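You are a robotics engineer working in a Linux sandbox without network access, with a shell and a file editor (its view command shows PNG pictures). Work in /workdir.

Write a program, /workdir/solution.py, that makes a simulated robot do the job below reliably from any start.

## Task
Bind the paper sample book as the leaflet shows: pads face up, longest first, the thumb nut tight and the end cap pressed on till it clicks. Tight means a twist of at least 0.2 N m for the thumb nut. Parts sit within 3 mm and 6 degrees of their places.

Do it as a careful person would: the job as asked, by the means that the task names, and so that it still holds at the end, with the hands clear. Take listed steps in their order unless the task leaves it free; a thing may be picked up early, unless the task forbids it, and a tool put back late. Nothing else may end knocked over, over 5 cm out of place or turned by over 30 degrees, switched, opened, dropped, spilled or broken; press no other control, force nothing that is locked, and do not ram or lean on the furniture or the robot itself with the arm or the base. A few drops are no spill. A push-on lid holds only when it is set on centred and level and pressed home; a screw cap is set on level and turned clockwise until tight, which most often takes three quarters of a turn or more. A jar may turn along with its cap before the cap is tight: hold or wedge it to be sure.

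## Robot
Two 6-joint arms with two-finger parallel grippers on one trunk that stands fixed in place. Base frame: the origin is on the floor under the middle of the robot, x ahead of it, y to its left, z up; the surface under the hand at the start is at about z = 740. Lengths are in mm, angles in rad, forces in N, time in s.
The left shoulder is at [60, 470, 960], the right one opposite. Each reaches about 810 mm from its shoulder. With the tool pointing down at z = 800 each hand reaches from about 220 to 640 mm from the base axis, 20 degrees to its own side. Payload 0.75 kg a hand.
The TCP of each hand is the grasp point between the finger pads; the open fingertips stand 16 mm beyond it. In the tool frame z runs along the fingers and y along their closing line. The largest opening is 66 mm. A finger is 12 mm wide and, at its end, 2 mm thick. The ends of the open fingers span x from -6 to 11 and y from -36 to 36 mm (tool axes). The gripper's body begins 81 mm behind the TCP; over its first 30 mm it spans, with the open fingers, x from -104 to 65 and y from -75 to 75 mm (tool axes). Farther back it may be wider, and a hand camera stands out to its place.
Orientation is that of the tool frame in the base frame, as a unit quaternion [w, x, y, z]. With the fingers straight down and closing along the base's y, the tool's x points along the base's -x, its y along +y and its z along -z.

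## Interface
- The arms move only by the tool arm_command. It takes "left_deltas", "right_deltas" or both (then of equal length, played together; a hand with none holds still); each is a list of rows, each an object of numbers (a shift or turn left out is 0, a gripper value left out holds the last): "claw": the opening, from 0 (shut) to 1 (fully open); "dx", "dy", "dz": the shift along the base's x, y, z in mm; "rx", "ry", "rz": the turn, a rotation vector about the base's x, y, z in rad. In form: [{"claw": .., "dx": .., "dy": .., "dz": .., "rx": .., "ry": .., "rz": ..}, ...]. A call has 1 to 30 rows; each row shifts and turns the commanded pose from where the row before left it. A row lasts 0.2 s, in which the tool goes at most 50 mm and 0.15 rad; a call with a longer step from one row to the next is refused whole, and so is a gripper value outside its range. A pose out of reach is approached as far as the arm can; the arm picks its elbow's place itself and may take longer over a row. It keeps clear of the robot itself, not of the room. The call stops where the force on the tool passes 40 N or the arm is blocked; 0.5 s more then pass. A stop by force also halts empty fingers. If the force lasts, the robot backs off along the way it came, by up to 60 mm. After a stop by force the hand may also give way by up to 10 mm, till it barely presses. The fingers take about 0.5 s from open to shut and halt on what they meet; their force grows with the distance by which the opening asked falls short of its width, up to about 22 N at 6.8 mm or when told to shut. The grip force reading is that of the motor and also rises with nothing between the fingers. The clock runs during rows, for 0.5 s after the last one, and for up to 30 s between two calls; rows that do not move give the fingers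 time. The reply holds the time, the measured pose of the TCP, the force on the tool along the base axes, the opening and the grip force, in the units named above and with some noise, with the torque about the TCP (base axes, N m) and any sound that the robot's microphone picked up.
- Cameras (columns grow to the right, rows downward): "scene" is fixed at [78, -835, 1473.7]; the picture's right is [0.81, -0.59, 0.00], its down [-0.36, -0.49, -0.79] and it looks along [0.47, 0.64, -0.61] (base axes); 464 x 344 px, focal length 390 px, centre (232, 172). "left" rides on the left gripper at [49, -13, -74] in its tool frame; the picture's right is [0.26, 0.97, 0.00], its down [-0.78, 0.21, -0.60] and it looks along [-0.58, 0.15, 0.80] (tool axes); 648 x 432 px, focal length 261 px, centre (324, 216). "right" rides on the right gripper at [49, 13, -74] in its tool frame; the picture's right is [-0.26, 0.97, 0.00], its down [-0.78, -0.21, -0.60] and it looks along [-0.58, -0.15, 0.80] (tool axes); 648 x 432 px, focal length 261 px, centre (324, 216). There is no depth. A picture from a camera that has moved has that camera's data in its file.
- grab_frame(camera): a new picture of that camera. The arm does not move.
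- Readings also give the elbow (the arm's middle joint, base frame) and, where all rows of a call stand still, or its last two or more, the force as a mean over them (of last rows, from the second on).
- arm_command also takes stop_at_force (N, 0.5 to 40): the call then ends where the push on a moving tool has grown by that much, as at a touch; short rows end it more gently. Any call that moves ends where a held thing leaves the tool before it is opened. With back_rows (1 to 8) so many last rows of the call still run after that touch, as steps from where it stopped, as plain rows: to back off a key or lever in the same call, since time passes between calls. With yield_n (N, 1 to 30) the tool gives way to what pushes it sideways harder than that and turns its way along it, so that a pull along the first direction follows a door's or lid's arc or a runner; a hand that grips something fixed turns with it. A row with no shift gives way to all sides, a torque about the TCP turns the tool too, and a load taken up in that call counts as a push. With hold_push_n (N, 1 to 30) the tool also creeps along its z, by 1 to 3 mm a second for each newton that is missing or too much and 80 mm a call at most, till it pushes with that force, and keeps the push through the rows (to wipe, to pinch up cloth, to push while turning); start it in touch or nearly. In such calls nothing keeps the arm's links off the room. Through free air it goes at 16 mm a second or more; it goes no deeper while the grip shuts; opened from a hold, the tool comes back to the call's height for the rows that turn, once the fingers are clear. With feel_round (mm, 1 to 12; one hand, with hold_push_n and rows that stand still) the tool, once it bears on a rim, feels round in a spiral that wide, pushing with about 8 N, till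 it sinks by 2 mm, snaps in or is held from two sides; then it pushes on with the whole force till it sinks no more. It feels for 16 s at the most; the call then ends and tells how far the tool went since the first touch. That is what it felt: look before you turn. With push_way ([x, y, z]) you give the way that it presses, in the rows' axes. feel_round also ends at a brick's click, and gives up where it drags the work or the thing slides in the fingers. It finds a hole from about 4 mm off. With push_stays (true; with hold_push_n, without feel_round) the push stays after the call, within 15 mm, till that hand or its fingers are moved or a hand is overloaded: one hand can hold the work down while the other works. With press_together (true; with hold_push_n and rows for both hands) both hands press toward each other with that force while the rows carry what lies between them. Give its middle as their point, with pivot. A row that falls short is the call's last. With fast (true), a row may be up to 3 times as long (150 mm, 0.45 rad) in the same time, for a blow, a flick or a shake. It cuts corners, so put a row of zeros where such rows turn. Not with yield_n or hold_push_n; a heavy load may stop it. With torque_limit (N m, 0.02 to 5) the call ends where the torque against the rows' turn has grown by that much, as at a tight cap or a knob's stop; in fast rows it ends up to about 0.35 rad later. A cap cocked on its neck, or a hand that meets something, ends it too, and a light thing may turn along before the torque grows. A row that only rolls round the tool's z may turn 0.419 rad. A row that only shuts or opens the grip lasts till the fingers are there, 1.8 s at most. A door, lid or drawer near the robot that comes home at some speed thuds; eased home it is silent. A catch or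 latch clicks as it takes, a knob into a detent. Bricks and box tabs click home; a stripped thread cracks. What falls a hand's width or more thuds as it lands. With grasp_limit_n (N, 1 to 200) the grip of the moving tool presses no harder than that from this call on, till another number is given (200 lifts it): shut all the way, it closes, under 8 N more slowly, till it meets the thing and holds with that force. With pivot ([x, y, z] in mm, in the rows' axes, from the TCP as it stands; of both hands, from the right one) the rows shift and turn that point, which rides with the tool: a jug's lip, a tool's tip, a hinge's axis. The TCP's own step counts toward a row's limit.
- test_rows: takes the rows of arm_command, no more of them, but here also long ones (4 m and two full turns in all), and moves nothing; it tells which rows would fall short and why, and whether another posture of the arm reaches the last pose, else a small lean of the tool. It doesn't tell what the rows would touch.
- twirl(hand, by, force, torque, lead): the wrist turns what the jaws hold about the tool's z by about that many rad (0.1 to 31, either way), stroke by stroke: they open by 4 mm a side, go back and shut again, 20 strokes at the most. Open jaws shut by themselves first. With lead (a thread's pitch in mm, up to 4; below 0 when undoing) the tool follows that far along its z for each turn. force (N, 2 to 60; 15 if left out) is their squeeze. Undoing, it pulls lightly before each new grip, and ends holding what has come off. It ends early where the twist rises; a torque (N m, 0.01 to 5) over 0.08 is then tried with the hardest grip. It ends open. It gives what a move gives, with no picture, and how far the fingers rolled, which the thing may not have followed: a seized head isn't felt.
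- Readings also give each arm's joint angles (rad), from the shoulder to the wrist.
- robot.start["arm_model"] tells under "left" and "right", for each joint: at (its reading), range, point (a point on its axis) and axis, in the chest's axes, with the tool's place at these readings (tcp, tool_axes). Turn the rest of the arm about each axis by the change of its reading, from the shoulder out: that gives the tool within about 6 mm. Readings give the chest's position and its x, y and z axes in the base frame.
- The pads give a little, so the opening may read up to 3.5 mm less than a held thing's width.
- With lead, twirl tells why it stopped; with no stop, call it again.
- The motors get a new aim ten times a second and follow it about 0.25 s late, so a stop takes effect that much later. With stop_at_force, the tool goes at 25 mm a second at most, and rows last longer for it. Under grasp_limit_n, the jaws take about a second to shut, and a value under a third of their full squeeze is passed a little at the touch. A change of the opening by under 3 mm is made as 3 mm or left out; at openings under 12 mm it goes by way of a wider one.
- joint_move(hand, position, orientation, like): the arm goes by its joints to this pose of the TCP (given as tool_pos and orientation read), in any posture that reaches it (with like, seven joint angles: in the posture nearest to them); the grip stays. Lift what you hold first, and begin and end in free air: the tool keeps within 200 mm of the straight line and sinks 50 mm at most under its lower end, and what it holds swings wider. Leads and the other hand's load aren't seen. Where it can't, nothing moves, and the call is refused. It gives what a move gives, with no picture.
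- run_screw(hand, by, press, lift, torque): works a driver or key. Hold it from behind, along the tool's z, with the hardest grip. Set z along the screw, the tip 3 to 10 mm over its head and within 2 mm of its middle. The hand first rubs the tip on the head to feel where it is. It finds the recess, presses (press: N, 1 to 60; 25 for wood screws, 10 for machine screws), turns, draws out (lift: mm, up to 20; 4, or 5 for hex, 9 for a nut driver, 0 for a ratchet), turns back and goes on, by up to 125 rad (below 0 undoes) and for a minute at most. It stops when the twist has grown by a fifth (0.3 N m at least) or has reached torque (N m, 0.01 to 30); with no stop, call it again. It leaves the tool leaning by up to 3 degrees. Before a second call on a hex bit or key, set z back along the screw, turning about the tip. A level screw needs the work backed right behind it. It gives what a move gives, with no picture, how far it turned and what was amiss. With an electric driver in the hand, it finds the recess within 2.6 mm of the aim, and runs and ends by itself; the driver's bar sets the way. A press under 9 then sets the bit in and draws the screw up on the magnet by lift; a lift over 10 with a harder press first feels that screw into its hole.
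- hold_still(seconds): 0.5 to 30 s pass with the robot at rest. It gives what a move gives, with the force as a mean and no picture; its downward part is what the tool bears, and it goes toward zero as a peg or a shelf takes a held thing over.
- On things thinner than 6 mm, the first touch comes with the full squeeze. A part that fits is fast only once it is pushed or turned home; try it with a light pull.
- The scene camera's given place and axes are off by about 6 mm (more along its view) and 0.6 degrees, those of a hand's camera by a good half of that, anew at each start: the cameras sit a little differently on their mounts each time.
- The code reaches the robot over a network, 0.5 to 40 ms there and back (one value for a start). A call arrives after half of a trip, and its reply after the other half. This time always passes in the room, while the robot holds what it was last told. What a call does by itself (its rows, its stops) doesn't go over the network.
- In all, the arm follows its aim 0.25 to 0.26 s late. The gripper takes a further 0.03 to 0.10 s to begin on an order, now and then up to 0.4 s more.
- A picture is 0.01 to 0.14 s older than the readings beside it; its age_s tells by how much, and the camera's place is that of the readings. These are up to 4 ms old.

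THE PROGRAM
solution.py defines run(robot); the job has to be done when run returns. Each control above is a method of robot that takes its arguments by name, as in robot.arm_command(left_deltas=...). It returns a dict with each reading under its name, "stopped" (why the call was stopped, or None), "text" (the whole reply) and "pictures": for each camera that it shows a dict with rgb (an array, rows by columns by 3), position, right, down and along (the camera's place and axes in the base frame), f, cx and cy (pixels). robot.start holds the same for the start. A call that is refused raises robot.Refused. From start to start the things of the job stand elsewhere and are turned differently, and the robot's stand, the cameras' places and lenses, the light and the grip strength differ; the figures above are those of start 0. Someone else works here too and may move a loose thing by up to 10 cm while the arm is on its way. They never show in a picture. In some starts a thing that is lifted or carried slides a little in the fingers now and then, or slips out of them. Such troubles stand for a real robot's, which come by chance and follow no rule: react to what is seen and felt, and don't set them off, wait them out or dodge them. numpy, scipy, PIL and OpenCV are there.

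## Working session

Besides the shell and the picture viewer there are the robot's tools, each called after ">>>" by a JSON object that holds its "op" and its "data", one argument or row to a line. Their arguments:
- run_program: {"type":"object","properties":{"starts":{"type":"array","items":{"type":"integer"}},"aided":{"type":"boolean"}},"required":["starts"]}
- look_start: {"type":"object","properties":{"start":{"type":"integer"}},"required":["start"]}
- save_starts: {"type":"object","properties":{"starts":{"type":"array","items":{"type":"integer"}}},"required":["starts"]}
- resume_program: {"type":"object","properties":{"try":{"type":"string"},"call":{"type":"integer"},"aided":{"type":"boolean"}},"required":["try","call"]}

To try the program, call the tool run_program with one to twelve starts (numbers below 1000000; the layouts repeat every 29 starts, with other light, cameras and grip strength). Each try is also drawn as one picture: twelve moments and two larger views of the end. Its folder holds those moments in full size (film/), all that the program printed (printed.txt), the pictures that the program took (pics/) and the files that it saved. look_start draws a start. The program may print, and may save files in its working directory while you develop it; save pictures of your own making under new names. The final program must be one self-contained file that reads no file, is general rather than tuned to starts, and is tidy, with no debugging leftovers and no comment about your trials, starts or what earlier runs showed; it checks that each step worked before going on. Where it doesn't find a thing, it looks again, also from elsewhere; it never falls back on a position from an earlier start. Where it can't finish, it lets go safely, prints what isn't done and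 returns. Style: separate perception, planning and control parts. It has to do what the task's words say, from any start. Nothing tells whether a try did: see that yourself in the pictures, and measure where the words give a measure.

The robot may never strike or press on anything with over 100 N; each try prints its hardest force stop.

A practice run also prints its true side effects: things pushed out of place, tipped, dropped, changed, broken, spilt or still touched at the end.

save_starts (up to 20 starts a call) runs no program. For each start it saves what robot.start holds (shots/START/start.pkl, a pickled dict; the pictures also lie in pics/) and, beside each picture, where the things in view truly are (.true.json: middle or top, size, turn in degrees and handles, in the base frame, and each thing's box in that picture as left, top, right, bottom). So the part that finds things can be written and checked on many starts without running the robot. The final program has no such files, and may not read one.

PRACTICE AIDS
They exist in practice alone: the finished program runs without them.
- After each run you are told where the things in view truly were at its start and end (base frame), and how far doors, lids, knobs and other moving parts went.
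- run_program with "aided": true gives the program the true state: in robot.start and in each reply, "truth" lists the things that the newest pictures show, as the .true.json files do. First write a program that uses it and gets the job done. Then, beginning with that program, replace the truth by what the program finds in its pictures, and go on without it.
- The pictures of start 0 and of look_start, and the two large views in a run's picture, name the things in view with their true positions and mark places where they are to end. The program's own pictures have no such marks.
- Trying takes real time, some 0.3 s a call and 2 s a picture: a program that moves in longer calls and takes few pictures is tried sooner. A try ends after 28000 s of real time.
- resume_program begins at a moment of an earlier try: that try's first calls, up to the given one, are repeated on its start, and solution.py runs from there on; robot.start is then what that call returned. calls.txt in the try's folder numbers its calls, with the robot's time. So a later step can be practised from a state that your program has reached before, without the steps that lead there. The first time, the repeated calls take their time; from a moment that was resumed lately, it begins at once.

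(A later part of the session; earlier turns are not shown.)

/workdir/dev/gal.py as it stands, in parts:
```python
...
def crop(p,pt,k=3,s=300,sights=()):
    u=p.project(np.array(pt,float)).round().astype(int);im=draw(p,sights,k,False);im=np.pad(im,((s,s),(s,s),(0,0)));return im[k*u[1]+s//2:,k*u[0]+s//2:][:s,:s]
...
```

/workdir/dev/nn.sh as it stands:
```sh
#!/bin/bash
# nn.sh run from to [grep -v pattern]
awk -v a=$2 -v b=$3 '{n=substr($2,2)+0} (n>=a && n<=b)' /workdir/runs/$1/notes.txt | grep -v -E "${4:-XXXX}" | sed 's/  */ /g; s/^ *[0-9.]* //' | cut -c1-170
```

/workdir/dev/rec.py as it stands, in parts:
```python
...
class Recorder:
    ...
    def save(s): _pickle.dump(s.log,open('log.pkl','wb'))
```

View /workdir/scratch/end045_stack0.png

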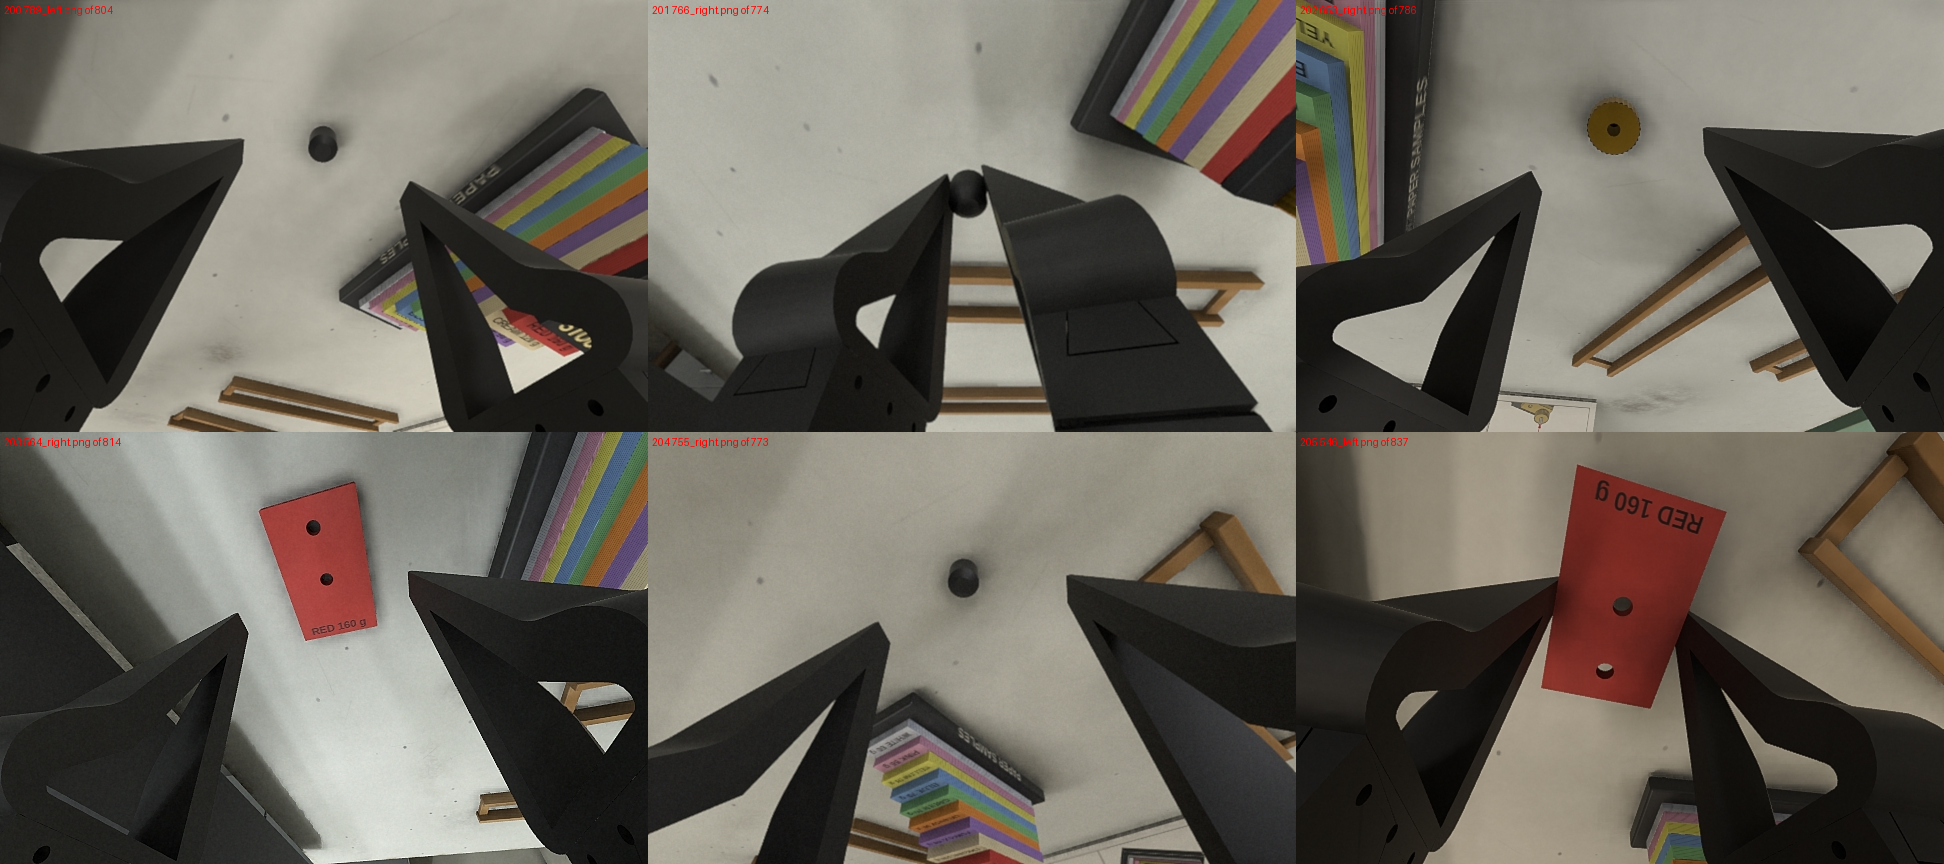

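View /workdir/scratch/end045_stack1.png

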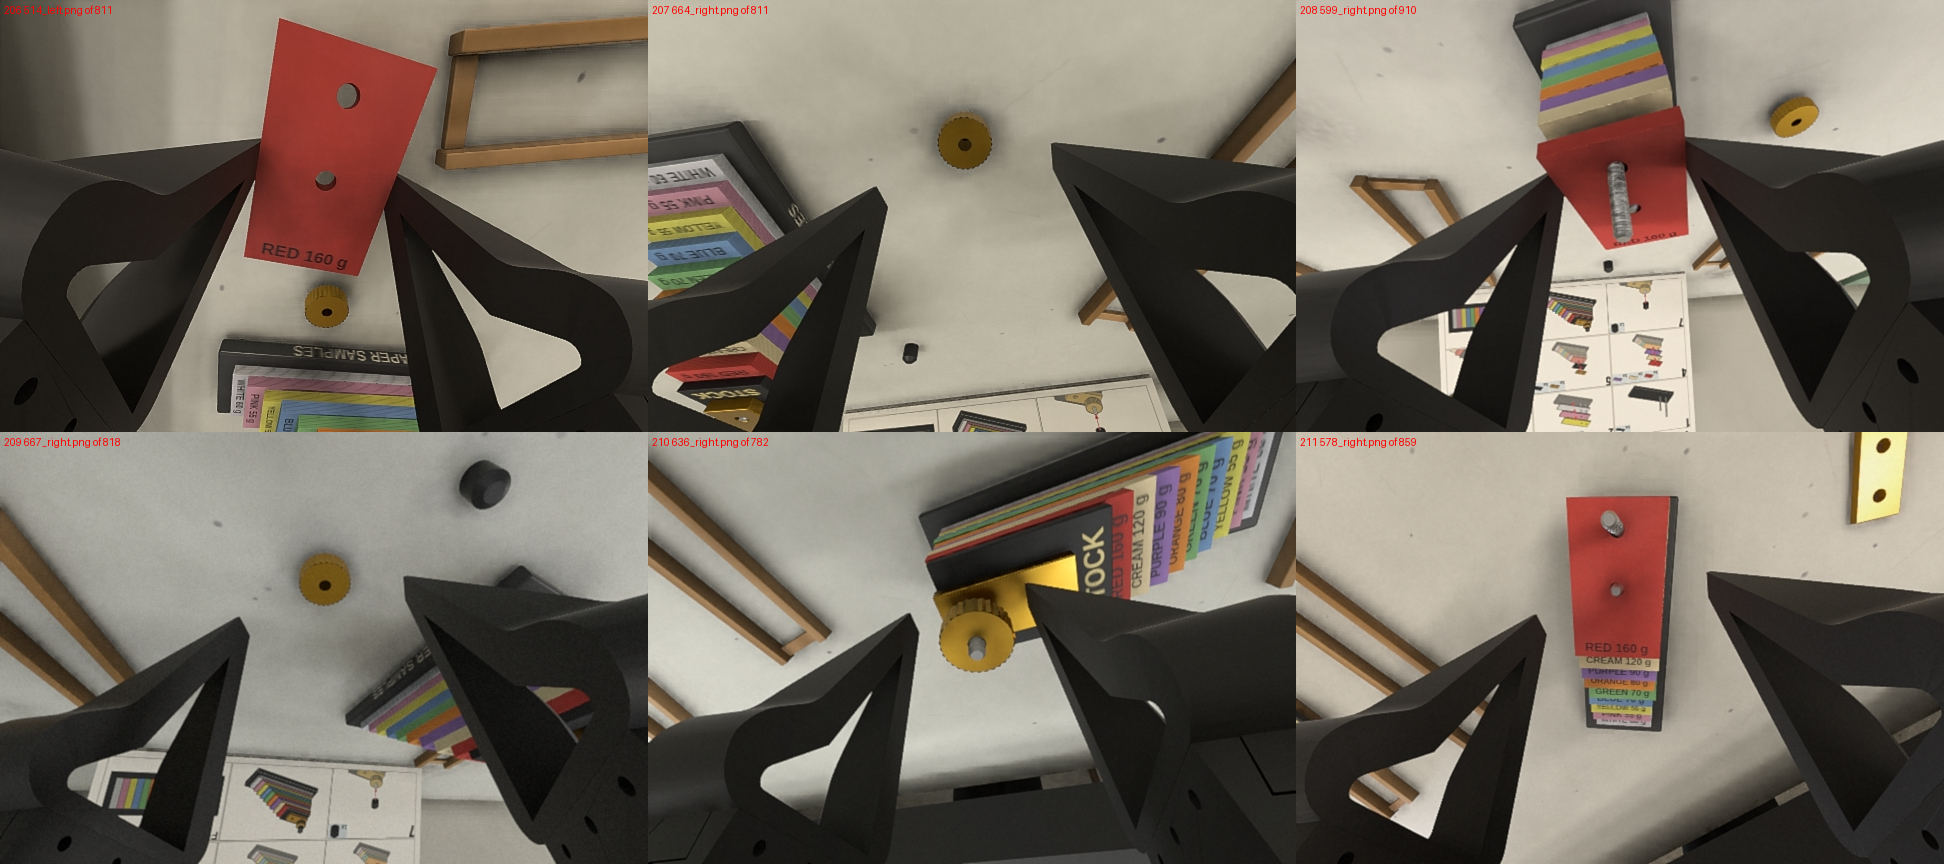

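```bash
cd /workdir; cat runs/045_start200/pics/804_left.json; echo; sed -n 560,600p runs/045_start200/calls.txt; grep -n "def views" -A32 solution.py
```

```text
{"position": [371.4, 93.4, 940.0], "right": [0.5552, 0.8316, -0.0139], "down": [0.6686, -0.4363, 0.6021], "along": [0.4947, -0.3436, -0.7982], "f": 260.9, "cx": 324.0, "cy": 216.0, "age_s": 0.016}
560 662.4 s arm_command
561 662.4 s grab_frame
562 665.7 s joint_move
563 666.7 s joint_move
564 668.0 s arm_command
565 668.1 s grab_frame
566 669.2 s arm_command
567 670.8 s arm_command
568 671.9 s arm_command
569 673.3 s arm_command
570 674.2 s arm_command
571 675.7 s arm_command
572 675.8 s grab_frame
573 676.9 s joint_move
574 678.3 s joint_move
575 679.3 s joint_move
576 680.6 s arm_command
577 680.6 s grab_frame
578 682.2 s arm_command
579 683.5 s arm_command
580 684.5 s arm_command
581 686.0 s arm_command
582 688.2 s joint_move
583 690.5 s joint_move
584 691.5 s joint_move
585 692.6 s arm_command
586 692.6 s grab_frame
587 693.8 s arm_command
588 695.2 s arm_command
589 696.3 s arm_command
590 697.7 s arm_command
591 699.1 s arm_command
592 700.6 s arm_command
593 700.7 s grab_frame
594 702.1 s joint_move
595 703.3 s joint_move
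596 704.2 s joint_move
597 705.3 s arm_command
598 705.3 s grab_frame
599 707.6 s arm_command
600 708.8 s arm_command
1458:    def views(self, arm, thing, near, tools=None, wide=False):
1459-        """Tool poses from which a hand sees a thing well, the best and nearest to the pose near first."""
1460-        chain, T = arm.chain, self.world.poses[thing]
1461-        if tools is None:
1462-            target = carry(T, np.array([14.0, 0.0, 50.0]) if thing is STAND else thing.body.middle)
1463-            if near is not None and length(near[:2, 3] - target[:2]) < 90.0:
1464-                target[:2] = (target[:2] + near[:2, 3]) / 2
1465-            tools = np.array([sight(target, turn, lean, distance) for turn in np.arange(12) * np.pi / 6
1466-                              for lean in (0.3, 0.0, -0.3) for distance in ((260.0, 330.0) if wide else (150.0, 200.0, 280.0))])
1467-            tools = tools if near is None or wide else np.vstack([[backed(near, HOVER)], tools])
1468-        q = arm.q if near is None else chain.solve(near)[0]
1469-        costs = 0.1 * strain(chain, tools) + 0.1 * length((chain.solve(tools)[0] - q) * [2, 2, 2, 1, 1, 1])
1470-        load = arm.held and (arm.held, arm.grip)
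1471-        points = self.obstacles([arm.held], T[:3, 3], 400.0)
1472-        view, rated = self.eyes.view(arm), []
1473-        for k in np.argsort(costs)[:30]:
1474-            if np.isfinite(costs[k]) and clearance(tools[k], arm.opening, points, load=load)[0] > 14.0:
1475-                view.camera = tools[k] @ self.world.mounts[arm.hand]
1476-                rated.append((costs[k] + view.doubt(self.eyes.look_of(thing), T, self.eyes.screens(thing, arm, tools[k])), k))
1477-        return [tools[k] for _, k in sorted(rated)]
1478-
1479-    def sweep(self, shifted=0.0, busy=()):
1480-        """Hands and tool poses from which the whole table is seen, strip by strip; busy hands are the last choice."""
1481-        rows = (300.0, 400.0, 500.0, 600.0, 700.0)
1482-        for usual, y, xs in (("left", 230.0, rows), ("right", -110.0, rows[::-1]), ("right", -460.0, rows)):
1483-            for x in xs:
1484-                target = np.array([x + shifted, y + shifted, TABLE])
1485-                tools = np.array([sight(target, shifted / 150.0, lean, 410.0, 0.2) for lean in np.arange(0.2, -0.7, -0.1)])
1486-                for hand in sorted(HANDS, key=lambda hand: (hand in busy, hand != usual)):
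1487-                    costs = strain(self.world.chain(hand), tools) + 0.15 * np.arange(len(tools))
1488-                    if np.isfinite(costs.min()):
1489-                        yield hand, tools[costs.argmin()]
1490-                        break
```

View /workdir/runs/045_start200/film.png

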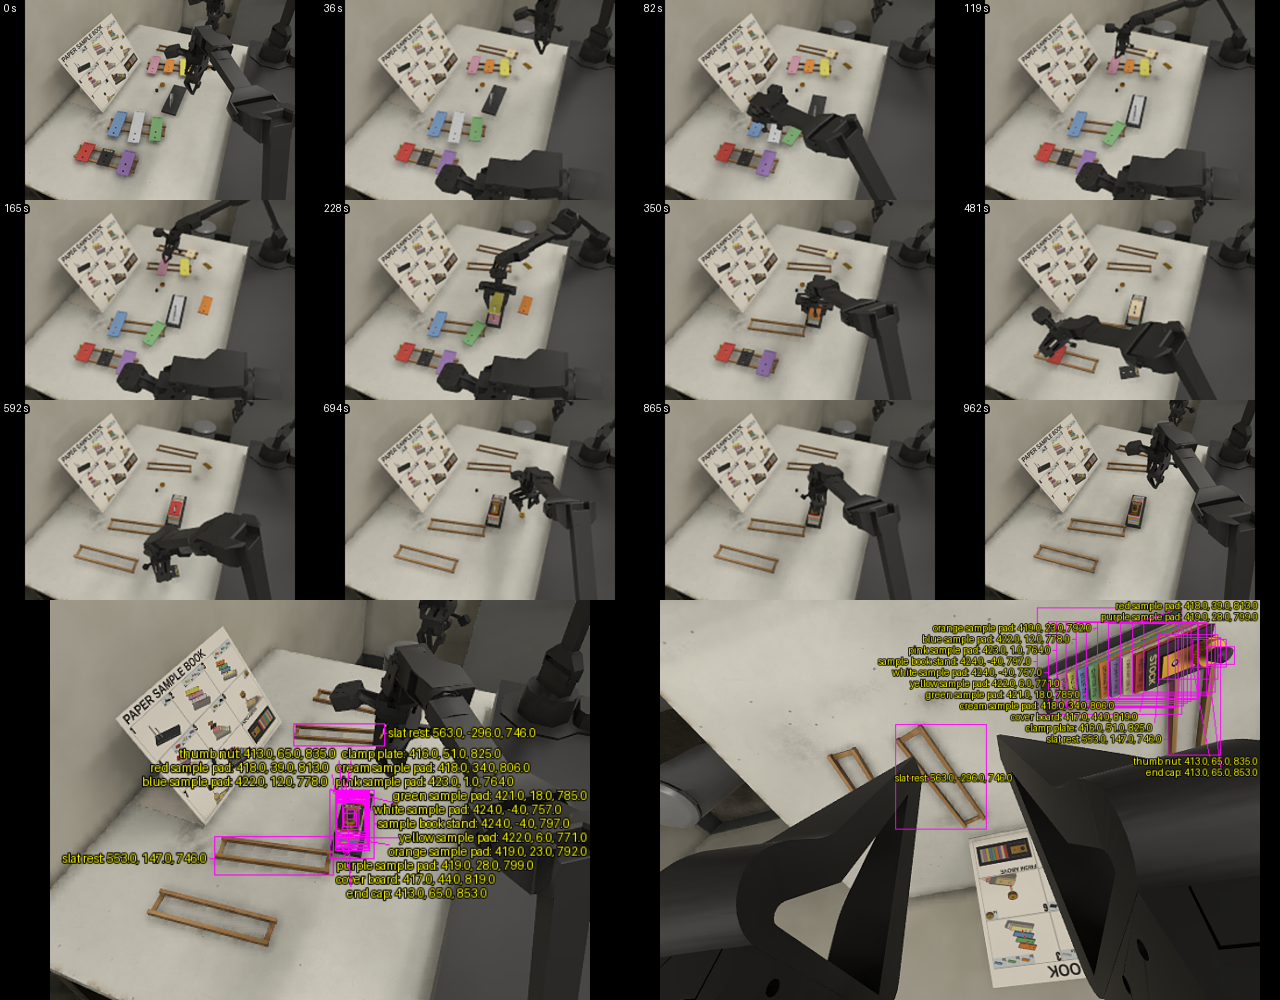

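```bash
cd /workdir; python3 - <<'E'
from PIL import Image, ImageDraw
import glob, numpy as np, cv2
ds=sorted(glob.glob('runs/045_start*'))
W,H=480,400
sheet=Image.new('RGB',(W*4,H*3))
for i,d in enumerate(ds):
    fs=sorted(glob.glob(d+'/pics/*_left.png')+glob.glob(d+'/pics/*_right.png'))
    n=int(fs[-1].split('/')[-1][:3])
    fs=[f for f in fs if int(f.split('/')[-1][:3])>n*0.6]
    def score(f):
        rgb=np.array(Image.open(f).convert('RGB'))
        hsv=cv2.cvtColor(rgb,cv2.COLOR_RGB2HSV)
        m=(hsv[...,1]>50)&(hsv[...,2]>60)
        h=hsv[...,0]
        bh=cv2.morphologyEx(hsv[...,2],cv2.MORPH_BLACKHAT,np.ones((5,5),np.uint8))>35
        c=[];allm=np.zeros_like(m)
        for k in [(h>=25)&(h<40),(h>=48)&(h<80),(h>=95)&(h<118),(h>=120)&(h<145),(h>=150)&(h<174)]:
            mm=cv2.morphologyEx((m&k).astype(np.uint8),cv2.MORPH_OPEN,np.ones((2,2),np.uint8))
            mm=cv2.morphologyEx(mm,cv2.MORPH_CLOSE,np.ones((7,7),np.uint8))>0
            c.append((mm&bh).sum()); 
            if len(c) in (2,3,4): allm|=mm&bh
        ys,xs=np.nonzero(allm)
        return np.prod(np.minimum(np.array(c,float),120)+1), (np.median(xs),np.median(ys)) if len(xs) else (324,216)
    f=max(fs,key=lambda f:score(f)[0]); x,y=score(f)[1]
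    x=int(np.clip(x,120,648-120)); y=int(np.clip(y,100,432-100))
    im=Image.open(f).convert('RGB').crop((x-120,y-100,x+120,y+100)).resize((W,H),Image.LANCZOS)
    ImageDraw.Draw(im).text((4,4),d[-3:]+' '+f.split('/')[-1]+' of %d'%n,fill=(255,0,0))
    sheet.paste(im,((i%4)*W,(i//4)*H))
sheet.save('scratch/end045_letters.png')
E
```

```text
(no output)
```

View /workdir/scratch/end045_letters.png

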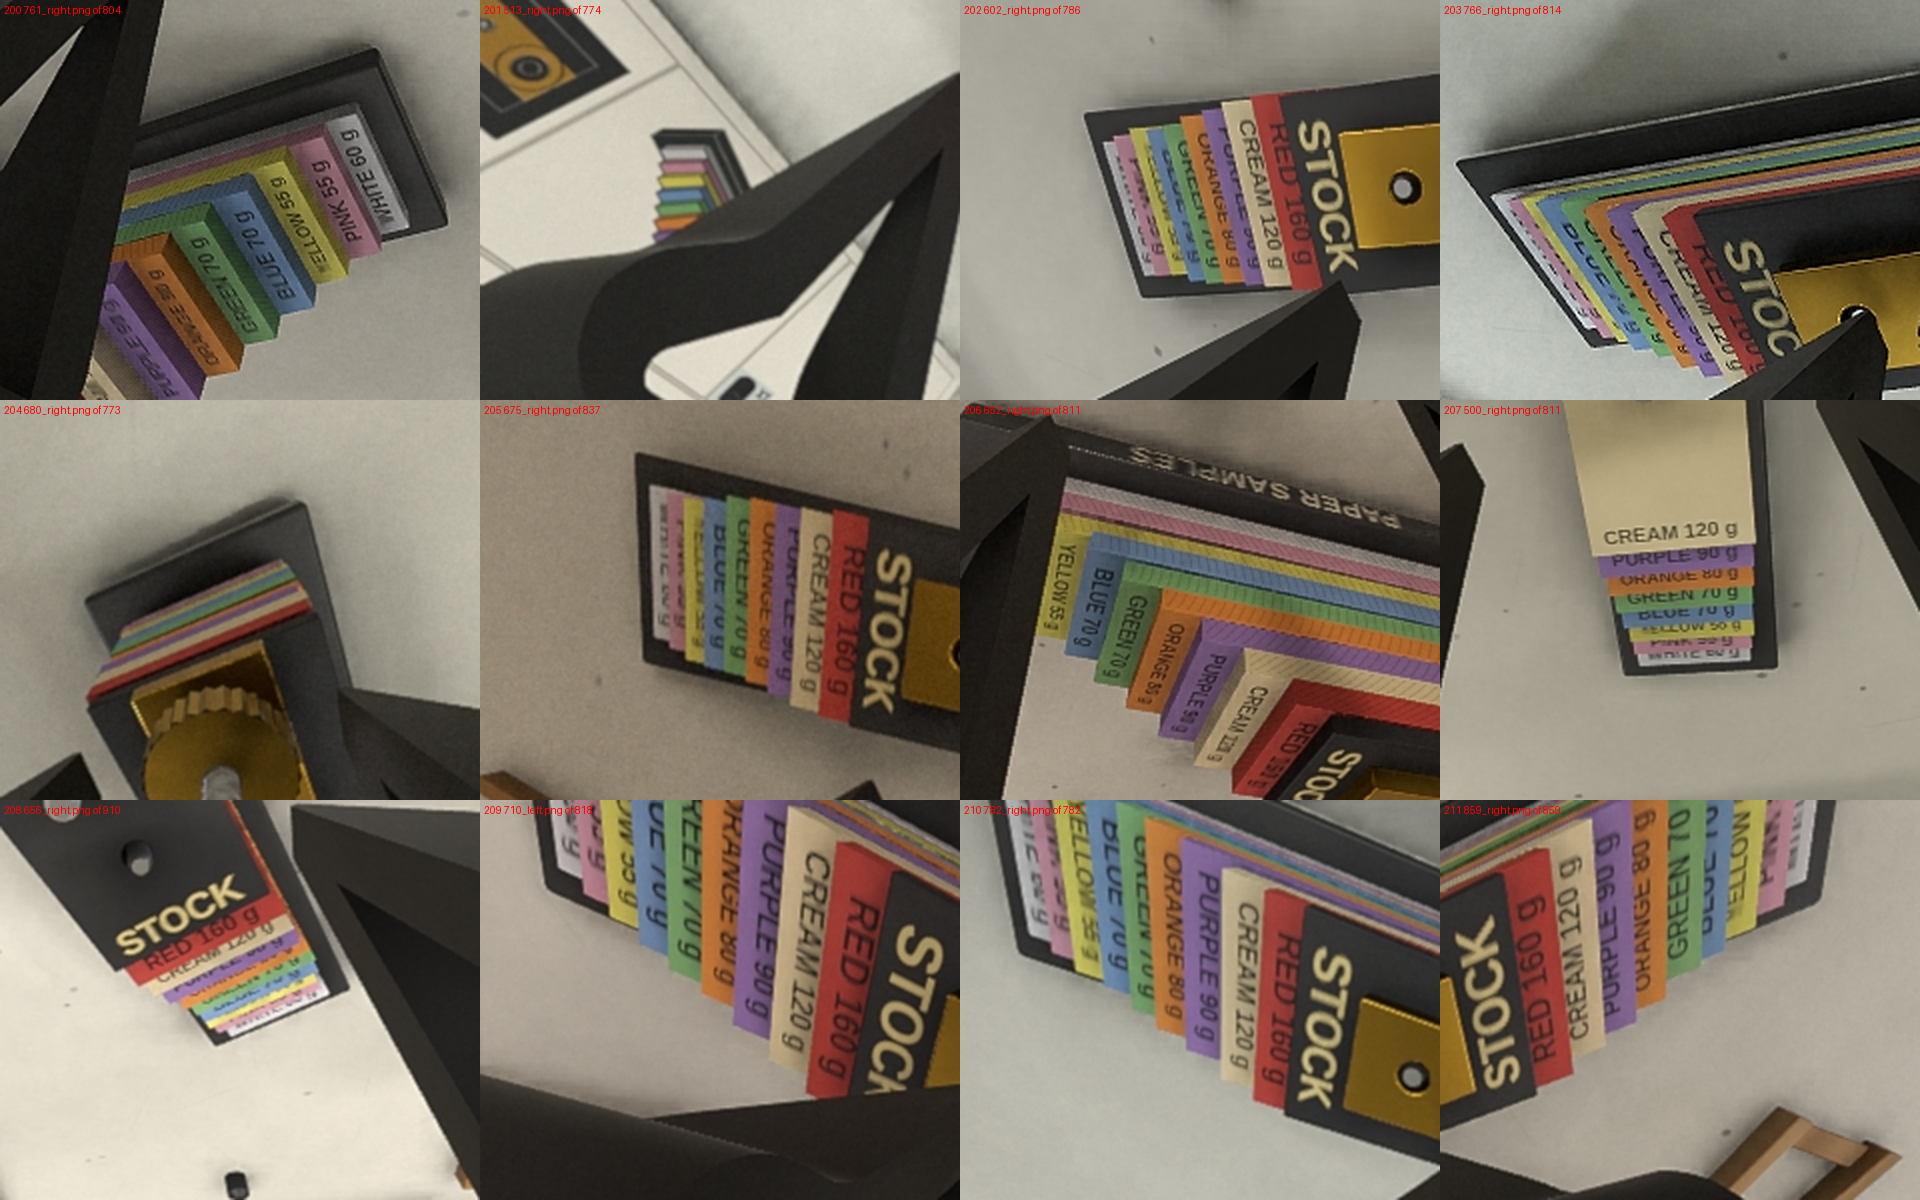

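```bash
cd /workdir; python3 - <<'E'
from PIL import Image, ImageDraw
import glob, numpy as np
W,H=324,216
sheet=Image.new('RGB',(W*6,H*4))
i=0
for d,lo,hi in (('runs/045_start201',535,640),('runs/045_start208',600,760)):
    fs=sorted(glob.glob(d+'/pics/*_left.png')+glob.glob(d+'/pics/*_right.png'))
    fs=[f for f in fs if lo<=int(f.split('/')[-1][:3])<=hi]
    fs=[fs[k] for k in np.linspace(0,len(fs)-1,12).astype(int)]
    for f in fs:
        im=Image.open(f).convert('RGB').resize((W,H),Image.LANCZOS)
        ImageDraw.Draw(im).text((4,4),d[-3:]+' '+f.split('/')[-1],fill=(255,0,0))
        sheet.paste(im,((i%6)*W,(i//6)*H)); i+=1
sheet.save('scratch/end045_two.png')
E
cd dev; ./nn.sh 044_start95 200 240 'turn \[' | cut -c1-220; grep -n "def pull" -B2 -A62 ../src/p50_planning.py
```

```text
#200 T yellow [ 394. -142. 865. 135. 1.] -> [ 392. -143. 853. 135. 1.]
#201 grip True [-0.14 -0. 0.03 0.07 0.03 -0.01] tip [ 2.16 -0.06 0.34]
#201 < observe r stand sh0.13 sc1.00 sp0.04 mk0.00 (441.3,-180.1,754.0 y135.8 s0.0)
#201 < reached 97.70 True [ 0.8 0.86 96.02 0.62 -0.09 0.03]
#202 T yellow [ 392. -143. 853. 135. 1.] -> [ 395. -143. 842. 135. 0.]
#202 < move R (435.8,-174.6,855.0 y-44.6 s11.9) [ 1.34 0.08 -0.5 -0.05 -0.07 -0.13] [2.10 3.80 5.30]
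#202 > thread R
#203 T yellow [ 395. -143. 842. 135. 0.] -> [ 394. -142. 834. 135. 0.]
#203 < move R (435.8,-174.6,846.0 y-44.6 s11.9) [ 0.42 0.92 0.25 0.18 -0.11 -0.01] [2.40 4.20 5.10]
#204 T yellow [ 394. -142. 834. 135. 0.] -> [ 394. -143. 823. 135. 0.]
#204 < move R (435.8,-174.6,835.0 y-44.6 s11.9) [ 0.53 0.2 -0.06 0.36 -0.14 -0.13] [3.30 3.40 6.10]
#205 grip True [-0.1 0.06 0.01 0.03 0.01 -0.03] tip [ 2.26 -0.12 0.34]
#205 < observe r stand sh0.26 sc1.00 sp0.03 mk0.80 (441.4,-180.4,754.0 y135.7 s0.0)
#205 < reached 71.00 True [ 0.04 -0.73 66.11 -0.3 -0.03 -0.08]
#206 T yellow [ 394. -143. 823. 135. 0.] -> [ 394. -143. 773. 135. 0.]
#206 < move R (435.8,-174.8,784.7 y-44.7 s11.9) [ 0.4 0.97 0.52 0.15 -0.1 -0. ] [2.80 1.90 4.60]
#206 < thread True
#207 T yellow [ 394. -143. 773. 135. 0.] -> [ 394. -143. 771. 135. 0.]
#208 < move R (436.4,-173.4,890.0 y-44.7 s11.8) [-0.81 -2.34 -0.69 -0.27 0.16 -0.09] [-1.80 -1.50 -8.90]
#208 > check_seat R yellow
#210 < move R (429.0,-166.6,872.3 y-60.0 s0.0) [ 0.31 0.12 -0.14 0.2 0.04 -0.09] [-9.10 -7.20 2.60]
#211 < observe r stand sh0.99 sc1.00 sp0.02 mk0.98 (441.3,-180.5,754.0 y135.8 s0.0)
#211 < on_stand yellow [-0.67 0.05 14.99 -0.35 -0.07 -0.35] 1
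#211 < check_seat True
#211 checkpoint blue
#211 > bind blue
#211 > free blue []
#211 < pull pull[left (640.7,62.3,775.6 y144.8 s45.8) [-96. -0.68 -0. ] None]
#213 > inspect L blue (640.7,62.3,775.6 y144.8 s45.8)
#215 < move L (614.3,80.9,806.9 y144.8 s45.8) [-0.17 -0.27 -2.07 -0. 0.04 -0.03] [-5.40 2.20 4.40]
#216 < observe l blue sh1.00 sc0.98 sp0.02 mk1.00 (644.2,112.7,752.0 y-89.5 s0.0)
#216 < inspect pic
#216 < observe l thumb sh1.00 sc0.98 sp0.11 mk0.50 (631.8,-113.6,740.0 y18.8 s0.0)
#216 < observe l end sh1.00 sc0.94 sp0.03 mk0.75 (638.3,-191.5,740.0 y29.2 s0.0)
#216 < pull pull[left (639.8,62.7,775.5 y144.8 s45.8) [-96. -0.85 0. ] None]
#216 > pull L blue pull[left (639.8,62.7,775.5 y144.8 s45.8) [-96. -0.85 0. ] None]
#221 < move L (639.8,62.7,800.5 y144.8 s45.8) [-1.3 -0.63 -2.17 0.21 0.26 -0.01] [2.50 -1.60 5.40]
#222 < move L (639.8,62.7,783.5 y144.8 s45.8) [-1.1 0.69 -3.75 0.36 0.54 -0.1 ] [-19.10 11.60 7.00]
#223 < move L (639.8,62.7,772.5 y144.8 s45.8) [ 0.71 -0.92 3.9 -0.06 -0.03 0.01] [-16.60 10.70 7.50]
#223 > haul L (543.8,61.9,763.5 y144.8 s45.8)
#224 T blue [641. 53. 755. -90. 0.] -> [604. 53. 755. -89. 0.]
#224 T green [470. 47. 755. -85. 0.] -> [434. 44. 755. -84. 0.]
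#224 < move L (543.8,61.9,763.5 y144.8 s45.8) [ 1.63 -0.76 -1.11 -0.04 -0.07 -0.25] [7.40 -8.10 -11.40]
#225 < move L (545.4,61.1,792.4 y144.6 s45.9) [-0.42 0.68 -5.43 0.28 0.29 0.26] [9.10 -9.60 -12.40]
#225 > inspect L blue
#229 < move L (535.0,66.3,822.1 y150.0 s17.2) [ 0.3 -0.84 0.55 -0.09 -0.13 0.02] [-20.20 16.60 0.70]
#230 < observe l blue sh0.88 sc1.00 sp0.02 mk1.00 (605.6,112.6,752.0 y-88.2 s0.0)
#230 < inspect pic
#230 > approach L blue route[left c17.9 x-7 lean-46 turn-0 w48 (332.0,125.5,740.0 y-90.0 s0.0)] True
#230 > inspect L blue (605.4,119.8,768.8 y91.8 s45.8)
#232 < move L (585.0,101.8,819.4 y-30.0 s17.2) [ 0.89 0.12 0.96 -0.05 -0.17 0.04] [-3.80 1.50 2.70]
#233 < observe l blue sh1.00 sc1.00 sp0.02 mk1.00 (605.8,112.6,752.0 y-88.3 s0.0)
#233 < inspect pic
#233 < observe l purple sh1.00 sc0.98 sp0.01 mk1.00 (452.3,252.1,752.0 y-92.3 s0.0)
#237 < move L (604.9,152.6,800.2 y91.7 s45.8) [ 0.14 0.1 1.22 0.39 -0.37 -0.24] [3.70 -1.60 4.10]
#238 < observe l blue sh1.00 sc1.00 sp0.02 mk1.00 (606.1,113.3,752.0 y-88.3 s0.0)
#238 < approach route[left c15.9 x-7 lean-46 turn-0 w48 (332.0,125.5,740.0 y-90.0 s0.0)]
#238 > pick L blue x-7 lean-46 turn-0 w48
#239 < move L (605.6,130.5,778.6 y91.7 s45.8) [ 0.2 0.3 -0.39 0.5 -0.03 0.1 ] [-21.50 8.90 6.70]
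#240 < move L (605.7,125.5,773.7 y91.7 s45.8) [ 0.77 1.06 -0.53 0.02 -0.07 0.14] [-23.00 8.80 6.70]
274-        return hand, tools[costs.argmin()] if np.isfinite(costs.min()) else None
275-
276:    def pull(self, part, staying=()):
277-        """For a part that no hand can take, or none in a useful grasp: how to slide it to a better place."""
278-        T, (hand, touch) = self.world.poses[part], self.fingertips_on(part)
279-        if touch is None:
280-            return None
281-        middle, rim = carry(T, part.body.middle), carry(T, part.body.rim[::3])
282-        on_rest, opening = rim[:, 2].min() > REST - 6.0, 0.0 if part.body.round else 20.0
283-        ways = unit(T[:3, 1] * [[1, 1, 0], [-1, -1, 0]]) if on_rest else circle(12)
284-        loose = {other: carry(P, other.body.skin()) for other, P in self.world.poses.items()
285-                 if other not in (part, STAND, *staying)}
286-
287-        def gaps(step, points):
288-            return part.body.outside(carry(inverse(T), points - step) * [1, 1, 0])
289-
290-        options, least = [], 30.0 * bool(self.takers(part))
291-        for cleared, way in product(([], list(loose)), ways):
292-            points, cost = self.obstacles([part, *cleared], middle, 320.0), 4.0 * bool(cleared)
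293-            for step in np.arange(8.0, 140.0, 8.0)[:, None] * way:
294-                hand_room = clearance(shift(*step) @ touch, opening, points[points[:, 2] > REST + 20.0])
295-                if hand_room[0] < 2.0 or (gaps(step, points) < np.minimum(6.0, gaps(0.0, points))).any():
296-                    break
297-                swept = (rim + step)[gaps(-step, rim) > 10.0]
298-                cost += 0.15 + (0.0 if on_rest else 0.3 * (self.eyes.floor.room(swept, points) < 3.0).sum())
299-                both = [self.pick_costs(hand, part, shift(*step - short * way) @ T, points).min() for short in (0.0, 7.0)]
300-                options.append((cost + max(both) + max(0.0, least - length(step)), step, cleared))
301-        cost, step, cleared = min(options, key=lambda option: option[0], default=(np.inf, None, []))
302-        blocker = min(cleared, key=lambda other: min(gaps(k * step, loose[other]).min() for k in (0.5, 1.0)), default=None)
303-        return Pull(hand, touch, opening, step, blocker) if np.isfinite(cost) else None
304-
305-    def hindered(self, part):
306-        """The tool poses that would take or slide a part, were the stand not there."""
307-        free = copy.copy(self)
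308-        free.overlooked = [STAND, *self.eyes.bound]
309-        route = free.route(part, HANDS, False)
310-        if route:
311-            return np.array([backed(self.world.poses[part] @ route.grasp.tool, back) for back in (0.0, HOVER)])
312-        pull = free.pull(part)
313-        return pull and np.array([shift(*share * pull.step) @ pull.tool for share in (0.0, 0.5, 1.0)])
314-
315-    def serves(self, stand, wanted, hands=HANDS):
316-        """Whether a stand at this pose is well within reach of one of the hands, and clear of any wanted tool poses."""
317-        near = min(length(stand[:2, 3] - self.world.nominal[hand].base[:2, 3]) for hand in hands)
318-        if wanted is None or near > 548.0:
319-            return near <= 548.0
320-        points = np.vstack([carry(stand, solid.skin()) for solid in STAND.solids])
321-        return (clearance(wanted, FULL_OPENING, points) >= np.minimum(20.0, clearance(wanted, FULL_OPENING, []))).all()
322-
323-    def drag(self, wanted, hands):
324-        """For a stand out of reach or in the way: a hand, its grasp on a post, the shift, and where the stand ends."""
325-        stand = self.world.poses[STAND]
326-        loose = self.obstacles([STAND, *self.eyes.bound], stand[:3, 3], 400.0)
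327-        outline = STAND.body.rim[::4]
328-        options = []
329-        for x, way in product((0.0, POST_PITCH), circle(24)):
330-            T, cost = stand, 0.0
331-            for step in range(1, 30):
332-                tail = carry(T, np.array([x + 120.0, 0.0, 0.0]))
333-                post = carry(stand, np.array([x, 0.0, 0.0])) + 8.0 * step * way
334-                T = level(*post, np.arctan2(*(tail - post)[1::-1])) @ shift(-x)
335-                spots = carry(T, outline)
336-                swept = spots[STAND.body.outside(carry(inverse(stand), spots)) > 12.0]
337-                cost += 0.1 + 0.03 * (self.eyes.floor.room(swept, loose) < 3.0).sum()
338-                if self.serves(T, wanted, hands):
```

View /workdir/scratch/end045_two.png

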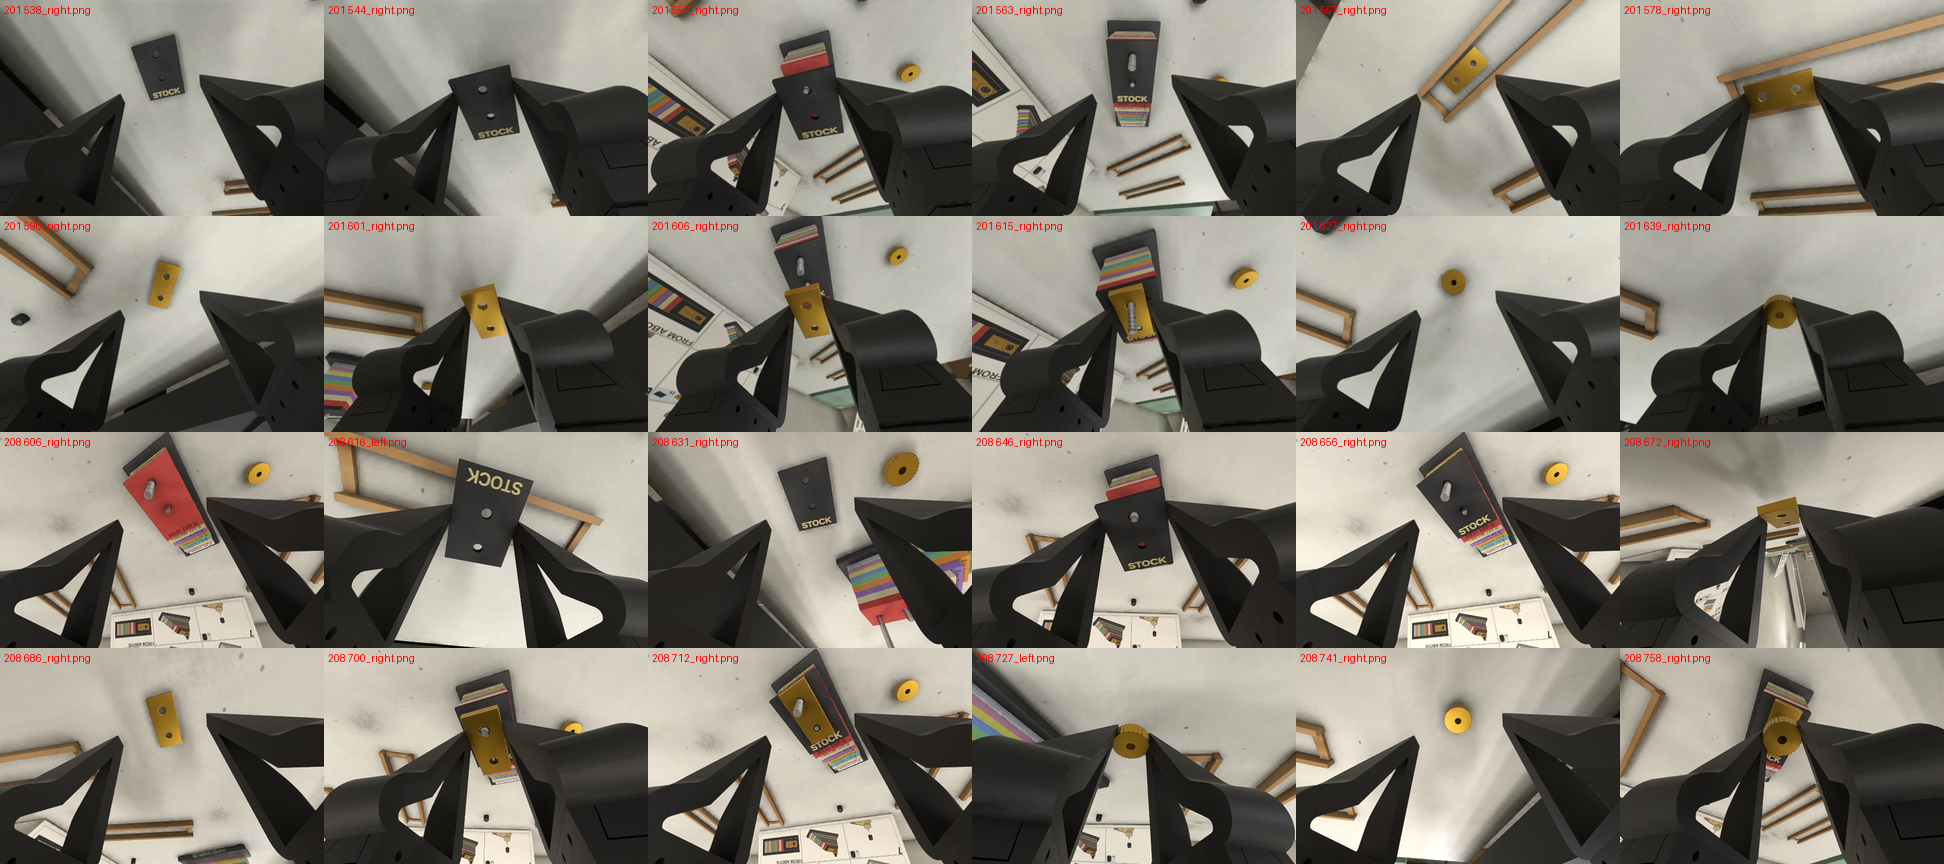

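```bash
cd /workdir/dev; cat nn.sh; for r in ../runs/04[234]_start*; do n=$(basename $r); grep -h -n "> pull " $r/printed.txt >/dev/null && { ./nn.sh $n 0 2000 'turn \[' | awk -v n=$n '/> pull /{on=1; print "== " n " " $0; next} on&&/> inspect/{on=0} on&&(/ T /||/< move/){print "   " $0}' | cut -c1-170 ; }; done > /tmp/pulls.txt; grep -c "==" /tmp/pulls.txt; wc -l /tmp/pulls.txt; grep -A12 "start66" /tmp/pulls.txt | head -40
```

```text
#!/bin/bash
# nn.sh run from to [grep -v pattern]
awk -v a=$2 -v b=$3 '{n=substr($2,2)+0} (n>=a && n<=b)' /workdir/runs/$1/notes.txt | grep -v -E "${4:-XXXX}" | sed 's/  */ /g; s/^ *[0-9.]* //' | cut -c1-170
0
0 /tmp/pulls.txt
```

```bash
cd /workdir; python3 - <<'E'
from PIL import Image, ImageDraw
import glob
sheet=Image.new('RGB',(1296,432+400))
for i,f in enumerate(['runs/045_start201/pics/563_right.png','runs/045_start208/pics/712_right.png']):
    im=Image.open(f).convert('RGB').crop((200,130,420,270) if i==0 else (260,100,480,240)).resize((648,400),Image.LANCZOS)
    sheet.paste(im,(648*i,432))
fs=sorted(glob.glob('runs/044_start95/pics/*_left.png'))
fs=[f for f in fs if 215<=int(f.split('/')[-1][:3])<=262]
print(fs)
for i,f in enumerate(fs[:2]):
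    sheet.paste(Image.open(f).convert('RGB'),(648*i,0))
sheet.save('scratch/pull95.png')
E
sed -n 262,275p src/p50_planning.py
```

```text
['runs/044_start95/pics/249_left.png']

    def fingertips_on(self, part):
        """The hand nearest to a part, and its pose with the fingertips on the part's top if it reaches there."""
        T = self.world.poses[part]
        top = carry(T, part.body.middle) + part.size[2] / 2 * UP
        hand = min(HANDS, key=lambda h: length(top - self.world.nominal[h].base[:3, 3]))
        chain = self.world.chain(hand)
        outward = np.arctan2(*(top - chain.base[:3, 3])[1::-1])
        leans, turns = np.array(list(product(np.arange(-0.9, 0.0, 0.1), np.arange(-2, 4) * np.pi / 6))).T
        tools = shift(*top) @ spin(2, outward + turns) @ spin(1, leans) @ DOWN @ shift(*-TIP_CORNERS[0])
        costs = (3.0 * strain(chain, tools, 6.0) + strain(chain, shift(z=25.0) @ tools, 3.0) - leans + 0.5 * np.abs(turns)
                 + np.exp(-clearance(tools, 20.0, self.obstacles([part], top)) / 3.0))
        return hand, tools[costs.argmin()] if np.isfinite(costs.min()) else None
```

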